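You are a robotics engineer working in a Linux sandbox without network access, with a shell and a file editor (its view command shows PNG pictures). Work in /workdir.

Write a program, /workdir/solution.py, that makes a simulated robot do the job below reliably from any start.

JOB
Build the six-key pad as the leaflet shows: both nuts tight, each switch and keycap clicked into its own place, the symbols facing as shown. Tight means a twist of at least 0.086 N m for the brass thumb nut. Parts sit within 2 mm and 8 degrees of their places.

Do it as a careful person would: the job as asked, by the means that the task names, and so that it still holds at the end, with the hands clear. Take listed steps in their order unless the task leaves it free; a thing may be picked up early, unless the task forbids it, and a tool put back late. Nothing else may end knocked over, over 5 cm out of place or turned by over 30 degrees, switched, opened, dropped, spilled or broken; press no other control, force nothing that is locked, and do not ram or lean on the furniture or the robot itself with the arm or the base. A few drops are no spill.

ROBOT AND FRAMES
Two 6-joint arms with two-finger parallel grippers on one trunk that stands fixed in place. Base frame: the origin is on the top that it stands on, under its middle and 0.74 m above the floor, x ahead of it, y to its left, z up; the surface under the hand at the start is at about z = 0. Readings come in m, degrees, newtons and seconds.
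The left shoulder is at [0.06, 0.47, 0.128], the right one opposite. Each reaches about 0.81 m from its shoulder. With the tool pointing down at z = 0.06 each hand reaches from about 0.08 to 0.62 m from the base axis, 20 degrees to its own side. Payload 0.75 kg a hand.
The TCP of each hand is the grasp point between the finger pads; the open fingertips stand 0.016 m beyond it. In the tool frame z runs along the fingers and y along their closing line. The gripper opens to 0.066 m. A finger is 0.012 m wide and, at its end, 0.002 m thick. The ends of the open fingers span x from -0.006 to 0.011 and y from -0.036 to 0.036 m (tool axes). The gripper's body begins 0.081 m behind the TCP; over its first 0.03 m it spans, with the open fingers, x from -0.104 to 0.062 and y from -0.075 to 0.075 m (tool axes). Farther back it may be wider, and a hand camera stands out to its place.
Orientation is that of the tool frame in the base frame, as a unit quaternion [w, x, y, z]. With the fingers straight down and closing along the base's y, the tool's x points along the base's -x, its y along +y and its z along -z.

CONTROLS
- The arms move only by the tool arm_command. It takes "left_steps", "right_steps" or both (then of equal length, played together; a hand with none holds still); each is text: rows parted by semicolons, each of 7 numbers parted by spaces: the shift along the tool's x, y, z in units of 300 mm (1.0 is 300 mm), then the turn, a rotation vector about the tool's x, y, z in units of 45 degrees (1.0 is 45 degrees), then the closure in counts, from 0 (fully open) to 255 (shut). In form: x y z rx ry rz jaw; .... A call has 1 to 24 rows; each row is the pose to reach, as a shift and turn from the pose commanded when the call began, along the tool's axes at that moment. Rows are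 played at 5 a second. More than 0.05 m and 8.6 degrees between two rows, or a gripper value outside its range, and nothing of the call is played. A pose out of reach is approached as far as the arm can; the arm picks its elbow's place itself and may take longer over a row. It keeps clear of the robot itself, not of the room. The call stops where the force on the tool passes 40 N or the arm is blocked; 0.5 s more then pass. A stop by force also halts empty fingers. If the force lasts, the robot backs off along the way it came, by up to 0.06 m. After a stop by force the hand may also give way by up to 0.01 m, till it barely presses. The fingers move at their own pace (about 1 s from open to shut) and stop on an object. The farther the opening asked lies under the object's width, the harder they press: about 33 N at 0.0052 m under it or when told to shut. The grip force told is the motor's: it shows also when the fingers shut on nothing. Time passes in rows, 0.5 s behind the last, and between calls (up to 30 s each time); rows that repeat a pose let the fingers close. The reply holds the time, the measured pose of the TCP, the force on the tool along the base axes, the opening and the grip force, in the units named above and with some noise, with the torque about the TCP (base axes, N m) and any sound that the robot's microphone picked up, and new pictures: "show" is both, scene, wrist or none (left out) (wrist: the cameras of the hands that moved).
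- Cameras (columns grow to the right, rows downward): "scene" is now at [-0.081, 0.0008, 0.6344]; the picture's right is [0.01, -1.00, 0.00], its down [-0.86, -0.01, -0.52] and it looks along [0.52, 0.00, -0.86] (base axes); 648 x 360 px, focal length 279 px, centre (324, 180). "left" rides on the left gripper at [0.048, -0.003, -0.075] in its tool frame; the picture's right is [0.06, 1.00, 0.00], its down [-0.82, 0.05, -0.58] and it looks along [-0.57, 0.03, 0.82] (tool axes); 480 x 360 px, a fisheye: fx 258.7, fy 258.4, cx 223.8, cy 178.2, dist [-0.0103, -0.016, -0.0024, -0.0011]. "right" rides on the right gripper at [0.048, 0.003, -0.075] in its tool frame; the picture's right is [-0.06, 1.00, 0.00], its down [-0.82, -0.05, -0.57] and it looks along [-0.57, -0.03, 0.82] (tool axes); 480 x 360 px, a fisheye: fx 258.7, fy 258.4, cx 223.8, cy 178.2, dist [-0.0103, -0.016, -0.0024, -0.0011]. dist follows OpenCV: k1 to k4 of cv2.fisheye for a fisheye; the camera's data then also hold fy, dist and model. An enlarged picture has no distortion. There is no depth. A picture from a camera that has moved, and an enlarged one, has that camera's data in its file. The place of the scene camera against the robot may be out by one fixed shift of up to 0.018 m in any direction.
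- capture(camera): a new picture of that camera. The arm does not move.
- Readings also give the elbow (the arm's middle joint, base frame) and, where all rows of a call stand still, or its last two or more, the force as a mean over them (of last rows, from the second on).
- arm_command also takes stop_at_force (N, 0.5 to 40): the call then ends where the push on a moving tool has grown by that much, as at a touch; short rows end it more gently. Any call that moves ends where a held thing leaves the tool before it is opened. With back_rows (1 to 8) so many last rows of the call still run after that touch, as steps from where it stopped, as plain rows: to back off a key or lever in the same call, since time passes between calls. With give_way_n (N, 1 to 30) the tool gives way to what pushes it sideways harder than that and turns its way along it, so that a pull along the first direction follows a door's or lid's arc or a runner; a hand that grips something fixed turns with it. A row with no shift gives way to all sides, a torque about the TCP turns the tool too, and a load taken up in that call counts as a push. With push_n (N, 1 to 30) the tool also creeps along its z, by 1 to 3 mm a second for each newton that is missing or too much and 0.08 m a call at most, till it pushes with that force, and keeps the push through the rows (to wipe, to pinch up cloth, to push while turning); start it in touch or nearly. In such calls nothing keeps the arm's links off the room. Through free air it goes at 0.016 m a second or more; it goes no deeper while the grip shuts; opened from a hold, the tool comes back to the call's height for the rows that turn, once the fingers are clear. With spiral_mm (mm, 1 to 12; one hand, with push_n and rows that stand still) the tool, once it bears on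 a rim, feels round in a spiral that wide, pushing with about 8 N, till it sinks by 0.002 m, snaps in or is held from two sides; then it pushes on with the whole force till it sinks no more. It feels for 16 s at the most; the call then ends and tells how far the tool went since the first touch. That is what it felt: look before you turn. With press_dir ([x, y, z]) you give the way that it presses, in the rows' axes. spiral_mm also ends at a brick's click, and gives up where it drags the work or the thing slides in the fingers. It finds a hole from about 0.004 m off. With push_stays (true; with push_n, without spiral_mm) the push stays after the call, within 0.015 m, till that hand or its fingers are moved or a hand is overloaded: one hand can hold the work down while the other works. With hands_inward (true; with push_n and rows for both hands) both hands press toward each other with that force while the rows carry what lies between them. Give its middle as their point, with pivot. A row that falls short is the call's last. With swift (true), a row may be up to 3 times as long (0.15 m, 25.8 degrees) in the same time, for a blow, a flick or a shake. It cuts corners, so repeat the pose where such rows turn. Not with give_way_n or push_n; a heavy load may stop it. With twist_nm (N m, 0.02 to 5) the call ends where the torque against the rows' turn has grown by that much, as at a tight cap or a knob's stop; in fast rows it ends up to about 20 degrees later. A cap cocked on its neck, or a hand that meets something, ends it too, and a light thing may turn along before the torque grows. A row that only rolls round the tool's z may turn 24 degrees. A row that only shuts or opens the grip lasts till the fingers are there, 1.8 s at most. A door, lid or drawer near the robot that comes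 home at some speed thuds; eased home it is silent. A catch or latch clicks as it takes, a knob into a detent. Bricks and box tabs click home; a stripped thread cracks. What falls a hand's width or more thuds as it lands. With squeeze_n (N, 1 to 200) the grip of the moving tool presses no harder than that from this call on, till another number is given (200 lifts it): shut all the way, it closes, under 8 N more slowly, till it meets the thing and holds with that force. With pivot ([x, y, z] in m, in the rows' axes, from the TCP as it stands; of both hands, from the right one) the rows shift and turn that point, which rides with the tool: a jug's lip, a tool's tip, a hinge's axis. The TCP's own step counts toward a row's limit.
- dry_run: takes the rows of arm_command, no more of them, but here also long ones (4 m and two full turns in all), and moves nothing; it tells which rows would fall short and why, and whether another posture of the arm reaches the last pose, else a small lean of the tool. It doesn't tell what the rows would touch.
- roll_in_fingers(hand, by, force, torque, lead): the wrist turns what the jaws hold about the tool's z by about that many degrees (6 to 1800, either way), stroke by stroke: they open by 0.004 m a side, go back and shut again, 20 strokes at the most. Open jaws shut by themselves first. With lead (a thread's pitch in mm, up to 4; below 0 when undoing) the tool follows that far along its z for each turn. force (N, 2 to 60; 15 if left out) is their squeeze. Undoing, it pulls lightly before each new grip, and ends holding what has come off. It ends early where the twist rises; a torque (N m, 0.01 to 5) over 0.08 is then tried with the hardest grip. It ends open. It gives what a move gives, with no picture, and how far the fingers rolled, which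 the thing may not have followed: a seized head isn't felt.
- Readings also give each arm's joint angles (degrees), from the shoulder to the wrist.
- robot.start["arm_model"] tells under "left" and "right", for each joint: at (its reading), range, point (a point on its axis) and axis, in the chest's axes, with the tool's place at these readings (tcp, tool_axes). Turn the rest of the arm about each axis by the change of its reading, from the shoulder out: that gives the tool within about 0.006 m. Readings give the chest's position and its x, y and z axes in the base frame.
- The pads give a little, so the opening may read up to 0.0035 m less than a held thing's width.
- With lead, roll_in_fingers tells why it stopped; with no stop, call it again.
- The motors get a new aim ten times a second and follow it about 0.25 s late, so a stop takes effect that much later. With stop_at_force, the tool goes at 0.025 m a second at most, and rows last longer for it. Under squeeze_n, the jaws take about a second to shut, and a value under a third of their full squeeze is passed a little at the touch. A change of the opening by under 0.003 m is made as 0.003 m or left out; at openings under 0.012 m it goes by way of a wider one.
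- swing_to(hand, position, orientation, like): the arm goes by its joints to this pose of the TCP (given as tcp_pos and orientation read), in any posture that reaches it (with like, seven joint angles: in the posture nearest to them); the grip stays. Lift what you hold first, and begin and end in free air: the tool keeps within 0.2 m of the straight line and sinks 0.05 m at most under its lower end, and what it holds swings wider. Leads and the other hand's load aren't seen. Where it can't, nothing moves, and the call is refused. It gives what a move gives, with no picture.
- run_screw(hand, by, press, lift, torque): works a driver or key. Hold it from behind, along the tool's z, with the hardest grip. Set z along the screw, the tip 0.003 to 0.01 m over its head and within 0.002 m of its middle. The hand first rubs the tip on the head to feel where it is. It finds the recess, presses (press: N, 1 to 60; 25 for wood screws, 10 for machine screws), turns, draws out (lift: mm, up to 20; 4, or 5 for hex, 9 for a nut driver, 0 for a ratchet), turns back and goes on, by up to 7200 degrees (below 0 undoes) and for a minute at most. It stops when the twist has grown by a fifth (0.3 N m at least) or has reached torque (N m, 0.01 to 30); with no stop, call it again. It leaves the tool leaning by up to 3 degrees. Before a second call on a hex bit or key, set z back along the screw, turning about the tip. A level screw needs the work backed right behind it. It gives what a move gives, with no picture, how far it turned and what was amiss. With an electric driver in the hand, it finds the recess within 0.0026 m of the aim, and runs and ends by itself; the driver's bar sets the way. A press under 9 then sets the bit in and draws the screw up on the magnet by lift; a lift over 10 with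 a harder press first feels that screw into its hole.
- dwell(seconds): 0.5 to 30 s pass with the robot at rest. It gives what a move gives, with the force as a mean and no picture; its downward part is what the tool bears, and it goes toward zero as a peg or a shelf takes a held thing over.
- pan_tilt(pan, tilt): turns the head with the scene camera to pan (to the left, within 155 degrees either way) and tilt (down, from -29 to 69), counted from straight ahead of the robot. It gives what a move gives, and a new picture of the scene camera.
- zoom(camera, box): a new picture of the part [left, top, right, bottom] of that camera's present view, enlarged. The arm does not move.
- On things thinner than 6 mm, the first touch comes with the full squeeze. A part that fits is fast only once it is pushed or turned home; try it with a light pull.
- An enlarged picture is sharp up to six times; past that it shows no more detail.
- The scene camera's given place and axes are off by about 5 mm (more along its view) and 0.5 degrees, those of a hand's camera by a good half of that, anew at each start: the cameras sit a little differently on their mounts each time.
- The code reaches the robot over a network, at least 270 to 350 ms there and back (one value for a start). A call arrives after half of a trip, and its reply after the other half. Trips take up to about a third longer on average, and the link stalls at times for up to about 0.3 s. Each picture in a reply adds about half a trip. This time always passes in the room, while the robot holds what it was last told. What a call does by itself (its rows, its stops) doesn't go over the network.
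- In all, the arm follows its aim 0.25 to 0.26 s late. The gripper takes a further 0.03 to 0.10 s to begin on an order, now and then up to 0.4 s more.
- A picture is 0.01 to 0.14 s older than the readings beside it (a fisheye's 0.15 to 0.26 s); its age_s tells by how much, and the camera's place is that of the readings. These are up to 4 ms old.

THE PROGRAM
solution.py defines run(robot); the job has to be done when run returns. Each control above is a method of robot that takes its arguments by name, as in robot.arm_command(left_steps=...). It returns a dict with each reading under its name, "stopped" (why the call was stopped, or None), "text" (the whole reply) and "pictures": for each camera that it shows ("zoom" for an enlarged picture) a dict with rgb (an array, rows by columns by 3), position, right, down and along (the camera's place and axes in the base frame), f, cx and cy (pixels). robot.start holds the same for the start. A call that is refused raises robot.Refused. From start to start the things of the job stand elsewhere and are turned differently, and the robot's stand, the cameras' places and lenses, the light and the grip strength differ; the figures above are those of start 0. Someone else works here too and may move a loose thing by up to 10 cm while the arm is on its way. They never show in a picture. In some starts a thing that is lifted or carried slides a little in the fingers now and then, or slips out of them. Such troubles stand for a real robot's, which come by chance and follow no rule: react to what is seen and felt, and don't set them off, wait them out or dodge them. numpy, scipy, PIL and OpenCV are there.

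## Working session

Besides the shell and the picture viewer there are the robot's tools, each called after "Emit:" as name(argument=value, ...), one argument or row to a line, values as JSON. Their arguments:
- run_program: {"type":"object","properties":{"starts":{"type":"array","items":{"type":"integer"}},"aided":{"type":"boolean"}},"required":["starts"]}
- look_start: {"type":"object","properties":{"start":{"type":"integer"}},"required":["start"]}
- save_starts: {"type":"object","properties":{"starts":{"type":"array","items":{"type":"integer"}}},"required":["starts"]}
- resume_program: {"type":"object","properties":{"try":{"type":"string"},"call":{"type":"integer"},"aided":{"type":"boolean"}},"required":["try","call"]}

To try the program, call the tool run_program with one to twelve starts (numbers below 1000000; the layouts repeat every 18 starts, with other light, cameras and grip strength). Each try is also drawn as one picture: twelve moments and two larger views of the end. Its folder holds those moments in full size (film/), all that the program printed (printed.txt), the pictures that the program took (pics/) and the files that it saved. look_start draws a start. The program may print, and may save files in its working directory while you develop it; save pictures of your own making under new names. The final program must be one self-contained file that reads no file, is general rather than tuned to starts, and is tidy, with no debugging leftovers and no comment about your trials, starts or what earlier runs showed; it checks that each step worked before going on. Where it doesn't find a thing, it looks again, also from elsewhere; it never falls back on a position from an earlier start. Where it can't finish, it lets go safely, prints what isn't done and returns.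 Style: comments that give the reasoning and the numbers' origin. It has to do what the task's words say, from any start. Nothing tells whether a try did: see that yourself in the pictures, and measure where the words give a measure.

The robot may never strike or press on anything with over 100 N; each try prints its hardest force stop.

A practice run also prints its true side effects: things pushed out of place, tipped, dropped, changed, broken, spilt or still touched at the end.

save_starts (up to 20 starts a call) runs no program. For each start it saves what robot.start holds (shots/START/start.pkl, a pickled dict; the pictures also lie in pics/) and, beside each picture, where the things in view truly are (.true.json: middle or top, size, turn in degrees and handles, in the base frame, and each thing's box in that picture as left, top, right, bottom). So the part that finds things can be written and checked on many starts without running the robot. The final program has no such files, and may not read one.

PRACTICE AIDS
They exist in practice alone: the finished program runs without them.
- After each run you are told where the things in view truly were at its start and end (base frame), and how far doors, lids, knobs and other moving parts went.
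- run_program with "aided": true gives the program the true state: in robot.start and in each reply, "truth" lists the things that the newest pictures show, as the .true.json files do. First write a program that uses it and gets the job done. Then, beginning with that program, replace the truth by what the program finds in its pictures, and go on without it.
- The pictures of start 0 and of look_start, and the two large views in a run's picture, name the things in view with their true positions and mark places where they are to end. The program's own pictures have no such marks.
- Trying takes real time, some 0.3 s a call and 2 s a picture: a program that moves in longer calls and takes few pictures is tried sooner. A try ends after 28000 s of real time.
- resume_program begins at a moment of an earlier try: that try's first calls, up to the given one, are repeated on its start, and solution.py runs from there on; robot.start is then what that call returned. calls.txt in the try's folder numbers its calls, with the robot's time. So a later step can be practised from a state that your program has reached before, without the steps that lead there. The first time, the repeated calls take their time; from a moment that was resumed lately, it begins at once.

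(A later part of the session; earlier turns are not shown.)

```bash
cd /workdir; cat src/e_things.py src/i_sight.py
```

```text
from d_arm import *


# ---------------------------------------------------------------- the things of the job

class Trouble(Exception):
    """A step did not work out; the text says what was seen or felt."""


class Thing:
    """Something on the table. `pose` is where it was last seen, and None while it is missing.

    A part has a `seat` in the pad's frame, and looks the same at so many `turns` about its z.
    """

    def __init__(self, name, shape, seat=None, turns=1):
        self.name, self.shape, self.seat, self.turns = name, shape, seat, turns
        self.pose, self.mounted = None, False
        self.fast = False       # it has clicked in, or has been screwed tight
        self.bad_grasps, self.bad_leads = [], []    # tool poses that failed; poses that a close look did not bear out

    def lying(self, x, y, yaw, tilted=0.0, level=0.0):
        T = shift(x, y) @ turn("z", yaw) @ turn("y", tilted)
        return shift(z=level - apply(T, self.shape.corners)[:, 2].min()) @ T

    def settled(self, T):
        """The pose that it tips into when it is let go at pose T on the bare table."""
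        rest = min(self.rests, key=lambda rest: abs(rest - tilt(T)))
        R = rotation(unit(np.cross((0, 0, 1), T[:3, 2])) * (rest - tilt(T)) * DEG) @ T[:3, :3]
        T = pose(R, apply(T, self.middle) - R @ self.middle)
        return shift(z=-apply(T, self.shape.corners)[:, 2].min()) @ T

    def like(self, T, other):
        """Of the poses that look the same as T, the one nearest to the other."""
        R = T[:3, :3].T @ other[:3, :3]
        yaw = bearing((R[0, 0] + R[1, 1], R[1, 0] - R[0, 1]))
        return T @ turn("z", yaw - wrap(yaw, 360 / self.turns))

    def facings(self, T):
        """The poses that only a symbol tells from T."""
        return [T]

    def standing(self, pad):
        """How far a part is beside its seat and above it, where that is worst."""
        seat = pad @ self.seat
        moved = apply(inverse(seat) @ self.like(self.pose, seat), self.marks) - self.marks
        return np.linalg.norm(moved[:, :2], axis=1).max(), moved[:, 2].max()

    def sits(self, pad, under, within=1.8 * MM):
        aside, height = self.standing(pad)
        return aside < within and -2 * MM < height < under

    def is_home(self, pad):
        return self.fast

    def by_seat(self, pad):
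        """Whether it was last seen on its seat or just over it."""
        return self.pose is not None and distance(self.pose, pad @ self.seat) < self.entry + 4 * MM


# For each kind of part: its `width` (mm) between the jaws, their `squeeze` (N), and the tilts at
# which it can lie (`rests`). Heights count from its seat: it meets its stud, hole or stem at `entry`
# and is lowered freely to `landing`; under `caught` it has gone in, and under `home` it is all the way.

class Board(Thing):
    """The fingertips may pinch it at `places` (x, y, the jaws' turn, width) and at `depths` (mm)."""

    width, squeeze, rests, home = 32.0, 25, (0.0,), 2.6 * MM      # the nuts draw it down the rest of the way
    middle, marks = (0, 0, 0), rect(150, 16, 0) * MM

    def __init__(self, name, shape, bottom, turns, places, depths):
        super().__init__(name, shape, shift(z=bottom * MM), turns)
        self.entry = (STUD_TOP - bottom) * MM
        self.landing, self.caught = self.entry - 5 * MM, self.entry - 2.5 * MM
        self.places, self.depths = places, depths
        # The plate looks the same end for end, yet takes switches only one way round. So it is
        # followed from how the kit is laid out, with the boards' fronts toward the robot.
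        self.heading = turn("z", -90)

    def is_home(self, pad):
        return self.sits(pad, self.home)


class Piece(Thing):
    """A nut, switch or keycap. `paint` holds points of its faces that bear its colour.

    To seat it, the fingertips reach down to its height `tips`; else they pinch it at its `middle`.
    """

    marks = rect(10, 10, 0) * MM

    def __init__(self, name, shape, seat, turns, colour):
        super().__init__(name, shape, seat, turns)
        self.colour = np.array(colour, float)

    def guesses(self, point, level, tilts):
        """Poses on a level at these tilts, turned every way, with the middle over a point."""
        poses = []
        for tilted in tilts:
            for yaw in range(0, 360 if tilted % 180 else self.repeat, 15):
                T = self.lying(0, 0, yaw, tilted, level)
                poses.append(shift(*(point - apply(T, self.middle))[:2]) @ T)
        return poses


class Nut(Piece):
    width, squeeze, rests, repeat = 18.0, 30, (0.0, 90.0, 180.0), 1
    entry, landing, caught, home = np.array([STUD_TOP - PLATE_TOP, 3.8, 5.0, 0.8]) * MM
    middle, tips, blank = (0, 0, 7.5 * MM), 4 * MM, nut_shape()
    paint = np.r_[ring(6, NUT_HEIGHT, n=12), ring(9, 8, n=12)] * MM


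class Switch(Piece):
    width, squeeze, rests, repeat = 15.0, 25, (101.0, 32.0, 138.0), 90
    entry, landing, caught = np.array([4.9, 4.0, 2.3]) * MM
    middle, tips, blank = (0, 0, 0.6 * MM), 2.5 * MM, switch_shape()
    paint = np.array([apply(turn("z", a), (7.02, y, 3.9)) for a in range(0, 360, 90) for y in range(-4, 5, 2)]) * MM


class Cap(Piece):
    width, squeeze, rests, repeat = 17.5, 25, (0.0, 96.5, 180.0), 90
    entry, landing, caught = np.array([STEM_TOP - HOUSING_TOP, 1.5, 2.5]) * MM
    middle, tips, blank = (0, 0, 5.5 * MM), 3 * MM, cap_shape()
    paint = np.r_[rect(12, 12, CAP_HEIGHT), ring(6.5, CAP_HEIGHT, n=4), ring(8.38, 5.5, n=4)] * MM
    face = np.array([(x, y, CAP_HEIGHT + 0.1) for x, y in product(np.linspace(-6, 6, 30), repeat=2)]) * MM

    def __init__(self, name, symbol, seat, turns, colour):
        super().__init__(name, cap_shape(symbol), seat, turns, colour)
        self.ink = np.array([any(cv2.pointPolygonTest(outline[:, :2].astype(np.float32), (x, y), False) > 0
                                 for outline in symbol) for x, y, _ in self.face / MM])

    def facings(self, T):
        return [T @ turn("z", yaw) for yaw in range(0, 360 // self.turns, 90)]


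# Keys from left to right, as in the leaflet, with their colours where the table's grey is 100.
SWITCHES = {"red": (104, 33, 31), "yellow": (114, 94, 28), "blue": (32, 51, 94),
            "brown": (67, 41, 31), "green": (31, 79, 47), "purple": (69, 40, 87)}
CAPS = {"white": (147, 141, 136), "teal": (27, 88, 86), "grey": (75, 76, 77),
        "orange": (137, 73, 30), "black": (27, 28, 27), "pink": (146, 98, 114)}
BRASS = (87, 61, 21)


def kit():
    """The parts in the order of the leaflet's steps, each with its seat in the pad's frame."""
    top = PLATE_TOP * MM
    # The board's tab, from x = -60 to -26, is in the jaws' way but can be pinched itself.
    across, tab = [(x, 0, 0, 32) for x in range(-56, 57, 14)], (-43, 27, 90, 34)
    parts = [Board("circuit board", board_shape(), SEAT_Z, 1, across[3:] + [tab], (-2, -1, 0)),
             Board("switch plate", plate_shape(), SEAT_Z + BOARD_THICK, 2, across, (1.2, 2.4, 3.5))]
    parts += [Nut(side + " thumb nut", Nut.blank, shift(x * MM, 0, top), 360, BRASS)
              for side, x in zip(("left", "right"), STUD_X)]
    parts += [Switch(name + " switch", Switch.blank, shift(x * MM, 0, top), 4, colour)
              for (name, colour), x in zip(SWITCHES.items(), KEY_X)]
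    parts += [Cap(name + " keycap", SYMBOLS[name], shift(x * MM, 0, top + HOUSING_TOP * MM),
                  {"orange": 4, "black": 2, "pink": 4}.get(name, 1), colour)
              for (name, colour), x in zip(CAPS.items(), KEY_X)]
    return parts


def robot_shape(start):
    """The robot's parts that stand on the table: both arms' feet and the camera's mast."""
    s = Shape().solid(ring(52, 0, n=12), ring(52, 50, n=12)).solid(ring(42, 50, n=12), ring(42, 92, n=12))
    s.solid(ring(21, 92, n=12), ring(24, 400, -70, n=12))
    for side in ("left", "right"):
        x, y, _ = Chain(start, side).points[0] / MM
        s.solid(*(np.r_[rect(204, 90, z, x, y), rect(90, 204, z, x, y)] for z in (0, 20)))
        s.solid(ring(68, 20, x, y, 12), ring(68, 85, x, y, 12))
        s.solid(*(rect(140, 110, z, x - 150, y) for z in (0, 70)))
    return s


class Room:
    """All that is known of the table and the things on it."""

    def __init__(self, start):
        self.robot = Thing("robot", robot_shape(start))
        self.robot.pose = np.eye(4)
        self.leaflet, self.tray = Thing("leaflet", leaflet_shape()), Thing("tray", tray_shape(), turns=2)
        self.stands = [Thing("stand", stand_shape(), turns=2) for _ in range(2)]
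        self.base, self.parts = Thing("base", base_shape()), kit()

    def things(self, *but):
        for part in self.parts:
            if part.mounted and self.base.pose is not None:
                part.pose = self.base.pose @ part.seat
        everything = [self.robot, self.leaflet, self.tray, *self.stands, self.base, *self.parts]
        return [thing for thing in everything if thing.pose is not None and thing not in but]

    def pad(self, base=True, keys=True):
        """The base with what has been mounted on it, as one shape.

        The plate has about 1 mm of play on the studs, so a close look uses the base's edges or those of
        the plate's top and the keys. The layers between would give rows of like-looking edges.
        """
        shape = Shape()
        for part in self.parts:
            if part.mounted:
                shape.add(part.shape, part.seat, edges=keys and not isinstance(part, Nut))
        shape.edges = shape.edges[shape.edges[:, [2, 5]].min(1) > (PLATE_TOP - 0.1) * MM]
        return shape.add(self.base.shape, edges=base)

    def screen(self, point, radius, *but):
        """What may hide something within `radius` of a point."""
        screen = Shape()
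        for thing in self.things(*but):
            if thing.shape.clearance(apply(inverse(thing.pose), [point]))[0] < radius + 0.04:
                screen.add(thing.shape, thing.pose, edges=False)
        return screen

    def clearance(self, points, *but, limit=0.03):
        """How far each point stays from all things but the given ones, up to `limit`."""
        gaps = np.full(len(points), limit)
        for thing in self.things(*but):
            local = apply(inverse(thing.pose), points)
            corners = thing.shape.corners
            close = ((local > corners.min(0) - limit) & (local < corners.max(0) + limit)).all(1)
            if close.any():
                gaps[close] = np.minimum(gaps[close], thing.shape.clearance(local[close]))
        return gaps
from h_plan import *


# ---------------------------------------------------------------- looking closely with a hand's camera

# Shares of a model's edges that a picture confirms: right fits have 0.7 to 1, wrong ones up to 0.5.
GOOD, FAIR = 0.68, 0.52


def vantages(hand, point, turns, aims, margin):
    """For each turn of the hand (yaw, pitch, roll), a free pose from which its camera sees a point.

    Each aim is a distance, and how far ahead of the fingers' direction the point lies (as a sine).
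    """
    for yaw, pitch, roll in turns:
        R = turn("z", bearing(point - hand.shoulder) + yaw) @ DOWN @ turn("y", pitch) @ turn("x", roll)
        for span, ahead in aims:
            goal = shift(*point - apply(R, hand.camera[:3, 3] + span * unit(np.array([-ahead, 0, 0.9])))) @ R
            if hand.joints(goal) is not None and min(hand.clearance([goal], FULL_GAP)) > margin:
                yield goal
                break


def sight_landmark(hand, sightings):
    """Looks at the bare base from all round, and calibrates the arm by what it sees."""
    base, own = hand.room.base, 0
    turns = ((0, 0, 0), (-45, 10, -15), (-100, -10, 15), (-150, 0, 0), (0, -15, 0), (45, -15, 15), (100, 10, -15),
             (150, 0, 10), (20, 20, 0), (-20, 20, 20))
    aims = ((0.18, 0.42), (0.22, 0.42), (0.26, 0.3), (0.26, 0.6), (0.3, 0.8))
    for goal in vantages(hand, apply(base.pose, (0, 0, DECK_Z * MM)), turns, aims, 0.025):
        hand.travel(goal, 0.025)
        picture = hand.look(apply(base.pose, base.shape.corners), 0.03 if own < 3 else 0.015)
        # At first the hand may be off by 12 degrees and some centimetres.
        yaws, heights, reach = (range(-12, 13, 3), (-0.015, 0, 0.015), 0.04) if own < 3 else ((-3, 0, 3), (0,), 0.015)
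        guesses = [shift(z=z) @ swivel(base.pose, yaw) for yaw in yaws for z in heights]
        fit = search_closely(picture, base.shape, guesses, reach, 2.5 * MM, near(0.03, 10),
                             hand.screen(base.pose[:3, 3], 0.1, base), 5)
        if fit.share > FAIR:
            own += 1
            sightings.append(Sighting(hand, hand.q, base, picture, fit))
            calibrate(sightings)
        if own == 8:
            break
    if own < 2:
        raise Trouble(f"the {hand.side} camera does not find the base")


def fair(fit):
    return fit.share > FAIR


def best_fit(picture, shape, stages, screen, passes=fair, good=GOOD):
    """Searches in stages, each of guesses, reach and prior, till a fit is good. None if none `passes`."""
    best = None
    for guesses, reach, prior in stages:
        fit = search_closely(picture, shape, guesses, reach, max(0.45 * MM, shape.radius / 80), prior, screen,
                             min(3 + len(guesses) // 8, 16))
        if (best is None or fit.share > min(best.share + 0.08, good)) and fit.count > 25 and passes(fit):
            best = fit
            if fit.share > good:
                break
    return best


def symbol_match(picture, cap, T, screen):
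    """How well the shades on a cap's top follow its symbol: over 0.9 for the right facing, else under 0.65.

    A top that does not show scores between those.
    """
    points, eye = apply(T, cap.face), picture.pose[:3, 3]
    seen = picture.inside(picture.project(points)) & ~screen.hides(points, eye)
    if seen.mean() < 0.6 or unit(eye - points[0]) @ T[:3, 2] < 0.2:
        return 0.75
    shade, ink = picture.smooth[pixels_of(picture, points[seen])].mean(1), cap.ink[seen]
    return abs(unit(shade - shade.mean()) @ unit(ink - ink.mean()))


def find_part(picture, part, known, stages, screen, passes=fair):
    """A part's pose, or None. Where no symbol tells how it is turned, it is taken to be about as `known`."""
    fit = best_fit(picture, part.shape, [([facing for T in guesses for facing in part.facings(T)], reach, prior)
                                         for guesses, reach, prior in stages], screen, passes)
    if fit is None:
        return None
    facings = sorted((part.like(T, known) for T in part.facings(fit.pose)), key=partial(angle, known))
    return max(facings, key=lambda T: max(0.75, symbol_match(picture, part, T, screen))) if facings[1:] else facings[0]


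def believable(hand, picture, part, screen, fit):
    """Edges can also catch on other things. So a fit has to stand free of those, and show the right hue and symbol."""
    T = fit.pose
    if not fair(fit) or apply(T, part.shape.corners)[:, 2].min() < -4 * MM:
        return False
    if isinstance(part, Board):
        return True
    if isinstance(part, Cap) and max(symbol_match(picture, part, facing, screen) for facing in part.facings(T)) < 0.45:
        return False
    # The camera's first picture is mostly of the grey table; the exposure differs from picture to picture.
    colour = colour_seen(picture, np.broadcast_to(np.median(hand.lens.smooth, (0, 1)), picture.rgb.shape), part, T) + 1
    return (colour_misfit(colour * part.colour.mean() / colour.mean(), part.colour) < 3
            and hand.room.clearance(apply(T, [part.middle]), part)[0] > -2.5 * MM)


def seat_guesses(part, pad):
    return [shift(z=z) @ pad @ part.seat for z in np.linspace(0, part.entry, 3)]


def loose_stages(part, pad, reach):
    """Where to search for a part: as it was last seen, then on each of its sides, then at any tilt."""
    T = part.pose
    if isinstance(part, Board):
        return [([shift(z=z * MM) @ swivel(T, yaw) @ turn("x", roll) for z in (-4, 0, 4) for yaw in yaws for roll in rolls],
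                 reach, near(5 * MM, 5)) for yaws, rolls in (((-2, 0, 2), (0,)), (range(-8, 9, 2), (-12, 0, 12)))]
    middle, level = apply(T, part.middle), max(0.0, apply(T, part.shape.corners)[:, 2].min())
    # The scene camera cannot tell how high up on the pad a piece has landed; often it is at its seat.
    levels = level + np.array([0] if level < 4 * MM else [0, 7, -7]) * MM
    stages = [([swivel(T, yaw) for yaw in (-7, 0, 7)], reach, resting(1.5 * MM, 2)),
              ([guess for z in levels for guess in part.guesses(middle, z, part.rests)], reach + 4 * MM, resting(2 * MM, 3)),
              (part.guesses(middle, level, range(0, 180, 15)), reach + 4 * MM, near(6 * MM, 15))]
    if pad is not None and distance(T, pad @ part.seat) < 0.025:
        stages.insert(1, (seat_guesses(part, pad), 5 * MM, near(4 * MM, 8)))
    return stages


def sight_loose(hand, part, reach):
    """Finds a part that lies within `reach` of where it was, though maybe on another side."""
    T = part.pose
    picture = hand.look(apply(T, part.shape.corners), reach + 2 * MM)
    screen = hand.screen(T[:3, 3], part.shape.radius, part)
    found = find_part(picture, part, T, loose_stages(part, hand.room.base.pose, reach), screen,
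                      partial(believable, hand, picture, part, screen))
    if found is None:
        if isinstance(part, Piece):
            part.pose = None
            part.bad_leads.append(T)
        raise Trouble("it is not where it was last seen")
    part.pose = found


def sight_held(hand):
    """Finds how the held part sits in the fingers: it can slide, tip about the closing line, or square up."""
    part, T = hand.held, hand.pose @ hand.grasp
    picture = hand.look(apply(T, part.shape.corners), 6 * MM)
    step = 3 if isinstance(part, Board) else 6

    def tipped(axis, steps):
        return [hand.pose @ shift(z=-2 * MM) @ turn(axis, step * i) @ shift(z=2 * MM) @ hand.grasp
                for i in range(-steps, steps + 1)]

    stages = [(tipped("y", 1), 3 * MM, near(3 * MM, 8)), ([T], 0.3 * MM, near(3 * MM, 8)),
              (tipped("y", 12) + tipped("x", 7) + tipped("z", 7), 8 * MM, near(5 * MM, 12))]
    # In the gripper's shade a dark part's edges are faint; but the jaws tell that it is there.
    found = find_part(picture, part, T, stages, hand.screen(T[:3, 3], part.shape.radius, part), lambda fit: fit.share > 0.42)
    if found is None:
        raise Trouble("it does not show between the fingers")
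    part.pose, hand.grasp = found, inverse(hand.pose) @ found


def pad_screen(hand):
    room = hand.room
    return hand.screen(room.base.pose[:3, 3], 0.12, room.base, *(part for part in room.parts if part.mounted))


def sight_pad(hand, part):
    """The pad's pose as it shows around a part's seat; the base slides at a touch."""
    room, plated = hand.room, hand.room.parts[1].mounted
    seat = room.base.pose @ part.seat
    picture = hand.look(apply(seat, part.shape.corners), 35 * MM)
    # All keys look alike from close by, so the search stops short of half their pitch.
    stages = [([swivel(seat, yaw) @ inverse(part.seat) for yaw in yaws], reach * MM, resting(MM, 0.3))
              for yaws, reach in (((0,), 3), (range(-12, 13, 3), 7))]
    fit = best_fit(picture, room.pad(base=not plated), stages, pad_screen(hand), good=0.8 if plated else GOOD)
    if fit is None:
        raise Trouble("the pad does not show around its seat")
    if plated and isinstance(part, Nut):        # its stud belongs to the base
        play = near(np.array([0.6, 0.6, 0.05]) * MM, (0.03, 0.03, 0.4))
        fit = refine(picture, room.pad(keys=False), fit.pose, partial(play, fit.pose), (6, 4, 3, 2), pad_screen(hand))
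    room.base.pose = flat(fit.pose)
    return fit.pose


def sight_layers(hand):
    """The move that would bring the plate's holes over those of the circuit board under it."""
    (board, plate), rings = hand.room.parts[:2], rings_shape(KEY_X)
    under = sight_pad(hand, plate) @ board.seat
    picture = hand.look(apply(under, rings.edges[:, :3]), 6 * MM)
    play = near(np.array([3, 3, 0.02]) * MM, (0.02, 0.02, 1))
    fit = best_fit(picture, rings, [([swivel(under, yaw) for yaw in (-0.6, 0, 0.6)], 3.5 * MM, play)],
                   hand.screen(under[:3, 3], 0.06, hand.room.base, board))
    if fit is None:
        raise Trouble("the circuit board does not show through the plate")
    return fit.pose @ inverse(under)


def sight_both(hand):
    """Finds the held part and the pad from one place, so that the camera's errors cancel."""
    sight_held(hand)
    return sight_pad(hand, hand.held)


def sight_seated(hand, part):
    """Finds a part on or just over its seat, and returns the pad's pose as seen from the same place."""
    part.mounted, part.pose = False, hand.room.base.pose @ part.seat
    pad = sight_pad(hand, part)
    guesses = seat_guesses(part, pad)
    picture = hand.look(apply(guesses[1], part.shape.corners), 8 * MM)
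    found = find_part(picture, part, guesses[0], [(guesses[:1], 2 * MM, near(2 * MM, 3)), (guesses, 5 * MM, near(4 * MM, 8))],
                      hand.screen(part.pose[:3, 3], part.shape.radius, part))
    if found is None:
        raise Trouble("it does not show at its seat")
    part.pose = found
    return pad
```

```bash
cd /workdir; for s in runs/044_start2*; do echo "== $s"; grep -h "seated switch plate\|seated circuit\|LAYERS" $s/trace.txt | cut -c1-200; done; cat dev/seg.sh
```

```text
== runs/044_start200
[ 151  248.7]   seated circuit board ov11 0.97/367 [ 0.17  0.53 -0.75  0.26 -0.1  -0.05] aside 0.62 h -0.58 [(' base', [0.247, 0.012, 0.016], 88.0, 0), ('board', [0.238, 0.012, 0.021], 88.0, 0), ('pla
[ 218  339.7]   seated switch plate ov22 1.00/374 [-0.13  0.1  -0.31 -0.12  0.1  -0.13] aside 0.30 h -0.17 [(' base', [0.247, 0.012, 0.016], 88.0, 0), ('board', [0.238, 0.012, 0.021], 88.0, 0), ('plat
[ 312  491.9]   LAYERS ov39 0.99/174 [ 1.04 -0.1  -0.28]
[ 325  507.4]   LAYERS ov42 0.92/166 [ 0.53  0.13 -0.24]
[ 336  520.4]   LAYERS ov44 0.91/171 [-0.2   0.02 -0.15]
== runs/044_start201
[ 159  262.5]   seated circuit board ov14 0.92/368 [-0.89  0.28 -0.86  0.22 -0.02 -0.01] aside 0.93 h -0.80 [(' base', [0.258, -0.043, 0.016], -87.0, 0), ('board', [0.267, -0.042, 0.021], -87.0, 0), (
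[ 216  340.1]   seated switch plate ov25 1.00/375 [ 0.6  -0.68 -0.39  0.13  0.06 -0.01] aside 0.92 h -0.29 [(' base', [0.258, -0.043, 0.016], -87.0, 0), ('board', [0.267, -0.042, 0.021], -87.0, 0), ('
[ 331  522.5]   LAYERS ov44 0.98/175 [-0.87 -0.05  0.39]
[ 346  540.5]   LAYERS ov47 0.95/165 [-0.84  0.5   0.2 ]
[ 357  553.9]   LAYERS ov49 0.94/169 [0.18 0.11 0.07]
== runs/044_start202
[ 144  242.3]   seated circuit board ov11 0.95/316 [-0.59 -0.13 -0.3   0.11 -0.36 -0.26] aside 0.79 h 0.19 [(' base', [0.145, -0.07, 0.016], -84.0, 0), ('board', [0.154, -0.069, 0.021], -84.0, 0), ('p
[ 200  317.0]   seated switch plate ov22 1.00/379 [ 0.02 -0.23  0.35 -0.04 -1.07  0.05] aside 0.29 h 1.76 [(' base', [0.145, -0.071, 0.016], -84.0, 0), ('board', [0.156, -0.069, 0.022], -85.0, 1), ('p
[ 302  476.6]   LAYERS ov39 0.91/174 [-0.64  2.06 -0.67]
[ 317  495.0]   LAYERS ov42 0.75/165 [-0.08  1.61 -0.66]
[ 343  526.3]   LAYERS ov44 0.84/166 [ 0.63  1.18 -0.61]
[ 354  539.5]   LAYERS ov47 0.94/158 [ 0.31  1.11 -0.74]
[ 380  571.4]   LAYERS ov49 0.83/170 [ 0.02  1.26 -0.72]
[ 393  587.1]   LAYERS ov52 0.79/163 [-0.18  2.13 -0.67]
[ 419  618.4]   LAYERS ov54 0.84/167 [ 0.74  1.02 -0.7 ]
[ 430  631.6]   LAYERS ov57 0.92/158 [ 0.38  1.12 -0.7 ]
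== runs/044_start203
[ 145  230.4]   seated circuit board ov11 0.99/373 [-0.46  0.21 -0.6  -0.05  0.04  0.15] aside 0.63 h -0.54 [(' base', [0.193, -0.103, 0.016], 78.0, 0), ('board', [0.183, -0.101, 0.021], 78.0, 0), ('p
[ 221  352.5]   seated switch plate ov24 0.99/328 [-0.81 -0.25 -0.06 -0.14 -0.04 -0.02] aside 0.86 h 0.02 [(' base', [0.193, -0.103, 0.016], 78.0, 0), ('board', [0.183, -0.101, 0.021], 78.0, 0), ('pla
[ 313  492.2]   LAYERS ov41 0.98/171 [-0.14 -0.35  0.63]
[ 324  505.3]   LAYERS ov44 0.97/161 [-0.18 -0.53  0.49]
[ 333  515.9]   LAYERS ov46 0.95/166 [-0.28  0.2  -0.15]
== runs/044_start204
[ 130  197.0]   seated circuit board ov11 0.91/313 [ 0.23  0.49 -0.45 -0.1  -0.24 -0.17] aside 0.76 h -0.12 [(' base', [0.312, 0.134, 0.016], 14.0, 0), ('board', [0.309, 0.143, 0.021], 14.0, 0), ('pla
[ 209  315.2]   seated switch plate ov26 1.00/390 [ 0.12  0.71 -0.1   0.1   0.11  0.03] aside 0.76 h 0.05 [(' base', [0.312, 0.134, 0.016], 14.0, 0), ('board', [0.309, 0.143, 0.021], 14.0, 0), ('plate
[ 312  467.0]   LAYERS ov45 0.98/174 [ 0.03 -0.39 -0.14]
[ 323  479.7]   LAYERS ov48 0.93/164 [-0.06  0.15 -0.14]
[ 332  490.0]   LAYERS ov50 0.92/170 [-0.25  0.27  0.15]
[ 343  502.5]   LAYERS ov53 0.94/163 [-0.55  0.67 -0.05]
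[ 350  510.4]   LAYERS ov55 0.92/170 [-0.38  0.07  0.01]
== runs/044_start205
[ 221  343.2]   seated circuit board ov15 0.96/346 [ 0.81  0.53 -0.48  0.23  0.11  0.06] aside 1.02 h -0.30 [(' base', [0.203, -0.013, 0.016], 47.0, 0), ('board', [0.197, -0.006, 0.021], 47.0, 0), ('p
[ 285  426.8]   seated switch plate ov26 0.97/335 [-0.68 -0.22 -0.24 -0.03 -0.19  0.07] aside 0.76 h 0.02 [(' base', [0.203, -0.013, 0.016], 47.0, 0), ('board', [0.197, -0.006, 0.021], 47.0, 0), ('pla
[ 395  594.5]   LAYERS ov45 0.99/174 [ 1.15  0.65 -0.03]
[ 406  607.2]   LAYERS ov48 0.96/165 [0.83 0.73 0.02]
[ 415  617.5]   LAYERS ov50 0.93/171 [-0.35 -0.01 -0.18]
== runs/044_start206
[ 138  220.1]   seated circuit board ov11 0.97/343 [-0.    0.62 -0.49  0.03  0.18  0.06] aside 0.69 h -0.25 [(' base', [0.19, 0.08, 0.016], 20.0, 0), ('board', [0.186, 0.089, 0.021], 20.0, 0), ('plate
[ 200  305.1]   seated switch plate ov22 0.98/415 [-0.21 -0.61 -0.36  0.55  0.16 -0.1 ] aside 0.77 h -0.07 [(' base', [0.19, 0.08, 0.016], 20.0, 0), ('board', [0.186, 0.089, 0.021], 20.0, 0), ('plate'
[ 321  501.2]   LAYERS ov41 0.97/171 [-0.23  0.09  0.23]
== runs/044_start207
[ 163  240.6]   seated circuit board ov14 0.93/305 [-0.44 -0.53 -0.06  0.33 -0.55 -0.12] aside 0.83 h 0.70 [(' base', [0.273, 0.075, 0.016], -90.0, 0), ('board', [0.281, 0.076, 0.021], -90.0, 0), ('pl
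[ 235  331.1]   seated switch plate ov25 0.97/364 [ 0.87 -0.49 -0.28  0.08  0.14 -0.03] aside 1.01 h -0.09 [(' base', [0.273, 0.075, 0.016], -90.0, 0), ('board', [0.281, 0.076, 0.021], -90.0, 0), ('pl
[ 353  518.3]   LAYERS ov47 0.93/172 [-0.46  0.25 -0.09]
[ 364  531.1]   LAYERS ov50 0.97/146 [-0.47 -0.03 -0.1 ]
[ 377  546.4]   LAYERS ov52 0.94/171 [-0.33  0.01  0.01]
== runs/044_start208
[ 142  215.8]   seated circuit board ov11 0.94/304 [-0.28 -0.29 -0.36 -0.03 -0.09 -0.01] aside 0.41 h -0.24 [(' base', [0.308, 0.095, 0.016], -90.0, 0), ('board', [0.317, 0.095, 0.021], -90.0, 0), ('p
[ 216  315.8]   seated switch plate ov22 0.99/396 [ 0.7   0.03 -0.48  0.1   0.14  0.07] aside 0.72 h -0.28 [(' base', [0.308, 0.095, 0.016], -90.0, 0), ('board', [0.316, 0.095, 0.021], -90.0, 0), ('pl
[ 329  490.3]   LAYERS ov41 0.97/170 [-0.9  -0.26 -0.06]
[ 344  508.6]   LAYERS ov44 0.97/158 [-1.15 -1.04  0.01]
[ 357  524.3]   LAYERS ov46 0.93/169 [-0.19 -0.5  -0.06]
[ 372  542.4]   LAYERS ov49 0.95/164 [-0.07 -0.42 -0.  ]
[ 379  550.5]   LAYERS ov51 0.95/169 [-0.24 -0.5   0.02]
[ 392  566.4]   LAYERS ov54 0.96/167 [-0.03 -0.42  0.08]
[ 401  577.0]   LAYERS ov56 0.94/170 [-0.2  -0.53 -0.  ]
== runs/044_start209
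[ 131  225.6]   seated circuit board ov11 0.94/314 [ 0.08 -0.14 -0.22  0.04 -0.27 -0.07] aside 0.24 h 0.14 [(' base', [0.295, 0.007, 0.016], -113.0, 0), ('board', [0.303, 0.003, 0.021], -113.0, 0), ('
[ 191  306.5]   seated switch plate ov22 1.00/371 [ 0.57 -0.26 -0.08  0.15 -0.05  0.31] aside 0.91 h -0.00 [(' base', [0.295, 0.007, 0.016], -113.0, 0), ('board', [0.303, 0.003, 0.021], -113.0, 0), ('
[ 297  475.7]   LAYERS ov41 0.98/173 [-0.15 -0.06 -0.28]
== runs/044_start210
[ 148  243.4]   seated circuit board ov11 0.94/309 [ 0.46 -0.35 -0.68  0.16 -0.01  0.05] aside 0.62 h -0.64 [(' base', [0.177, 0.006, 0.016], -175.0, 0), ('board', [0.178, -0.002, 0.021], -175.0, 0), 
[ 219  338.5]   seated switch plate ov22 1.00/392 [-0.17  0.49 -0.38  0.2   0.15  0.11] aside 0.66 h -0.16 [(' base', [0.177, 0.006, 0.016], -175.0, 0), ('board', [0.178, -0.003, 0.021], -175.0, 0), (
[ 324  505.7]   LAYERS ov41 0.97/174 [-0.04 -0.44 -0.01]
[ 337  521.3]   LAYERS ov44 0.95/171 [ 0.04 -0.35 -0.01]
[ 352  539.5]   LAYERS ov46 0.92/168 [0.4  0.61 0.01]
[ 365  555.3]   LAYERS ov49 0.93/162 [ 0.34  0.35 -0.18]
[ 380  573.4]   LAYERS ov51 0.92/172 [ 0.23  0.18 -0.  ]
== runs/044_start211
[ 150  250.5]   seated circuit board ov11 0.96/306 [-0.19  0.34 -0.41  0.03 -0.22 -0.  ] aside 0.40 h -0.11 [(' base', [0.183, 0.006, 0.016], -120.0, 0), ('board', [0.191, 0.001, 0.021], -120.0, 0), (
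[ 212  335.1]   seated switch plate ov22 0.98/371 [ 0.18 -0.28  0.19  0.3  -0.16 -0.05] aside 0.39 h 0.44 [(' base', [0.183, 0.006, 0.016], -120.0, 0), ('board', [0.191, 0.001, 0.021], -120.0, 0), ('p
[ 330  529.5]   LAYERS ov42 0.97/173 [-0.7  -0.77  0.03]
[ 341  543.0]   LAYERS ov45 0.98/160 [-0.04 -0.56  0.07]
[ 352  556.4]   LAYERS ov47 0.91/169 [ 0.31 -0.44 -0.1 ]
[ 365  572.2]   LAYERS ov50 0.94/162 [ 0.12 -0.53 -0.04]
[ 382  593.0]   LAYERS ov52 0.88/170 [ 0.39 -0.48 -0.02]
[ 397  611.1]   LAYERS ov55 0.93/160 [ 0.11 -0.54 -0.01]
[ 416  634.5]   LAYERS ov57 0.91/168 [ 0.35 -0.28 -0.07]
#!/bin/bash
# seg.sh run start from to [exclude]
grep -v " cal ${5:+\\|$5}" /workdir/runs/$(printf %03d $((10#$1)))_start$2/trace.txt | sed 's/stops so far: [0-9]*, the hardest at [0-9]* N//; s/  */ /g' | cut -c1-${W:-190} | awk -v a=$3 -v b=$4 '{n=$0; sub(/^\[ */,"",n); split(n,x," "); if (x[1]+0>=a && x[1]+0<=b) print}'
```

```bash
cd /workdir; W=260 dev/seg.sh 44 202 110 205; ls runs/044_start202/ov | head -50
```

```text
[ 110 198.9] closed F[0.1, -0.4, 0.1] Tz-0.03 gap31.2
[ 113 201.9] held ov3 0.93/356 [ 0.9 0.11 -0.12 0.21 -0.17 0.17] gap 31.2 
[ 114 207.2] travel left [147.61 -54.17 42.16] [83. 41. 59. -2. 77. -6.]
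[ 116 208.5] held ov4 0.92/359 [-0.05 0.02 0.05 0.08 0.02 0.01] gap 31.2 
[ 117 208.5] pad ov5 1.00/171 [ 0.1 -0.16 -0.02 -0.01 0.04 -0.04]
[ 117 208.5] both [ 0.88 -1.39 23.78 0.27 0.23 -0.1 ] aside 1.76 h 24.11 F[-0.6, -1.7, 1.4] Tz-0.03 gap31.2
[ 120 213.2] held ov6 0.93/356 [-0.01 -0.01 0.01 0.05 0. -0.01] gap 31.2 
[ 121 213.2] pad ov7 1.00/169 [ 0.13 0.01 -0.1 -0.01 0.04 -0.06]
[ 121 213.2] both [-0.84 -0.84 14.8 0.32 0.17 -0.08] aside 1.26 h 15.07 F[0.8, -5.3, 0.1] Tz0.00 gap31.2
[ 127 222.4] settle [-0.4 0.03 0.26 -0.04 -0.15 0.11]
[ 130 225.9] held ov8 0.95/352 [-0. -0.03 0.04 0.09 0.03 -0. ] gap 31.2 
[ 131 225.9] pad ov9 0.98/202 [-0.06 0.08 0.04 -0.01 0.04 0.03]
[ 131 225.9] both [ 0.3 -0.26 6.28 0.04 -0.07 -0.1 ] aside 0.50 h 6.37 F[0.0, -0.7, 1.3] Tz-0.01 gap31.2
[ 137 235.2] settle [-0.38 0.01 -0.4 0.07 0.01 0.3 ]
[ 138 236.8] press (2, 5, 5) F[1.2, -3.7, 9.1] Tz0.03 gap31.2 [-0.21 0.35 -0.45]
[ 143 242.3] pad ov10 0.96/257 [-0.01 0.19 -0.18 -0.01 0.06 0.11]
[ 144 242.3] seated circuit board ov11 0.95/316 [-0.59 -0.13 -0.3 0.11 -0.36 -0.26] aside 0.79 h 0.19 [(' base', [0.145, -0.07, 0.016], -84.0, 0), ('board', [0.154, -0.069, 0.021], -84.0, 0), ('plate', [0.295, -0.283, 0.003], -91.0, 0)]
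[ 146 250.7] travel left [300. 451.3 190. ] [ 6. -21. 116. -2. 83. 1.]
[ 156 250.7] again tray [-0. 0. 0. 0. 0. -0.]
[ 156 250.7] again stand [-0. -0. 0. 0. 0. -0.]
[ 156 250.7] again stand [ 0. -0. 0. 0. 0. -0.]
[ 156 250.7] again switch plate [ 0. 0. -0. 0. 0. 0.]
[ 156 250.7] survey missing [] base [149.43 -68.97 0. 0. 0. -83.26]
[ 156 250.7] ===== switch plate cpu 38
[ 156 250.7] grasp right seat 0.1 open 44 [0. 0. 1.2] 
[ 158 264.0] travel right [ 299.67 -277.78 35.19] [ 39. 1. 125. 1. 56. -52.]
[ 160 265.3] loose ov12 1.00/371 [ 3.76 1.54 -4.74 -0.03 -0.9 -0.44] at [ 301.05 -280.97 -0.81] tilt 0 
[ 160 265.3] grasp right seat 0.0 open 44 [0. 0. 1.2] 
[ 163 269.1] loose ov13 1.00/409 [ 0.19 0.02 -0.25 0.1 -0.03 -0.02] at [ 301.07 -281.16 -1.06] tilt 0 
[ 169 277.6] settle [-0.43 -0.33 0.09 0.19 -0.03 0.04]
[ 170 279.1] closed F[1.2, 1.2, 1.5] Tz-0.01 gap31.6
[ 173 282.1] held ov14 0.90/408 [ 0.42 0.07 0.1 1.07 0.01 -0. ] gap 31.6 
[ 174 287.3] travel right [149.33 -68.56 44.1 ] [ 77. 18. 99. 1. 66. -20.]
[ 176 288.6] held ov15 0.98/409 [ 0. -0.01 -0. -0.79 -0.01 0.01] gap 31.6 
[ 177 288.6] pad ov16 0.99/213 [-0.24 0.26 0.48 -0.01 -0. -0.03]
[ 177 288.6] both [-0.26 -2.16 22.06 -0.89 0.09 -0.08] aside 2.29 h 22.30 F[-0.2, 1.0, 1.3] Tz0.00 gap31.6
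[ 180 293.1] held ov17 0.99/407 [ 0.01 0.01 0.04 -0.16 0.03 -0.01] gap 31.6 
[ 181 293.1] pad ov18 1.00/209 [ 0.68 0.08 0.2 -0.02 0.01 0.06]
[ 181 293.1] both [-0.56 -0.24 13.93 -0.26 -0.15 -0.09] aside 0.68 h 14.17 F[0.1, -0.3, 1.1] Tz-0.01 gap31.6
[ 185 299.7] settle [ 0.13 0.18 0.52 -0.11 -0.02 0.14]
[ 188 303.1] held ov19 0.99/409 [ 0.01 -0.03 -0.06 -0.38 -0.05 0. ] gap 31.6 
[ 189 303.1] pad ov20 0.99/213 [ 0.17 0.05 0.21 -0.02 -0.01 -0.02]
[ 189 303.1] both [-0.07 0.52 5.26 -0.14 -0.09 0.07] aside 0.62 h 5.40 F[-0.5, 0.9, 1.8] Tz-0.02 gap31.6
[ 193 310.0] settle [-0.03 0.03 -0.07 0.07 -0.03 -0.01]
[ 194 311.5] press (2, 5, 5) F[0.4, 0.5, 9.8] Tz0.05 gap31.6 [-0.21 -0.24 -0.35]
[ 199 317.0] pad ov21 0.99/254 [ 0.53 -0.25 -0.22 -0.03 -0.01 0.05]
[ 200 317.0] seated switch plate ov22 1.00/379 [ 0.02 -0.23 0.35 -0.04 -1.07 0.05] aside 0.29 h 1.76 [(' base', [0.145, -0.071, 0.016], -84.0, 0), ('board', [0.156, -0.069, 0.022], -85.0, 1), ('plate', [0.145, -0.071, 0.024], -84.0, 1)]
[ 201 323.4] travel right [ 300. -451.1 190. ] [ 6. -22. 116. -1. 88. 6.]
001.jpg
001.pkl
002.jpg
002.pkl
003.jpg
003.pkl
004.jpg
004.pkl
005.jpg
005.pkl
006.jpg
006.pkl
007.jpg
007.pkl
008.jpg
008.pkl
009.jpg
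009.pkl
010.jpg
010.pkl
011.jpg
011.pkl
012.jpg
012.pkl
013.jpg
013.pkl
014.jpg
014.pkl
015.jpg
015.pkl
016.jpg
016.pkl
017.jpg
017.pkl
018.jpg
018.pkl
019.jpg
019.pkl
020.jpg
020.pkl
021.jpg
021.pkl
022.jpg
022.pkl
023.jpg
023.pkl
024.jpg
024.pkl
025.jpg
025.pkl
```

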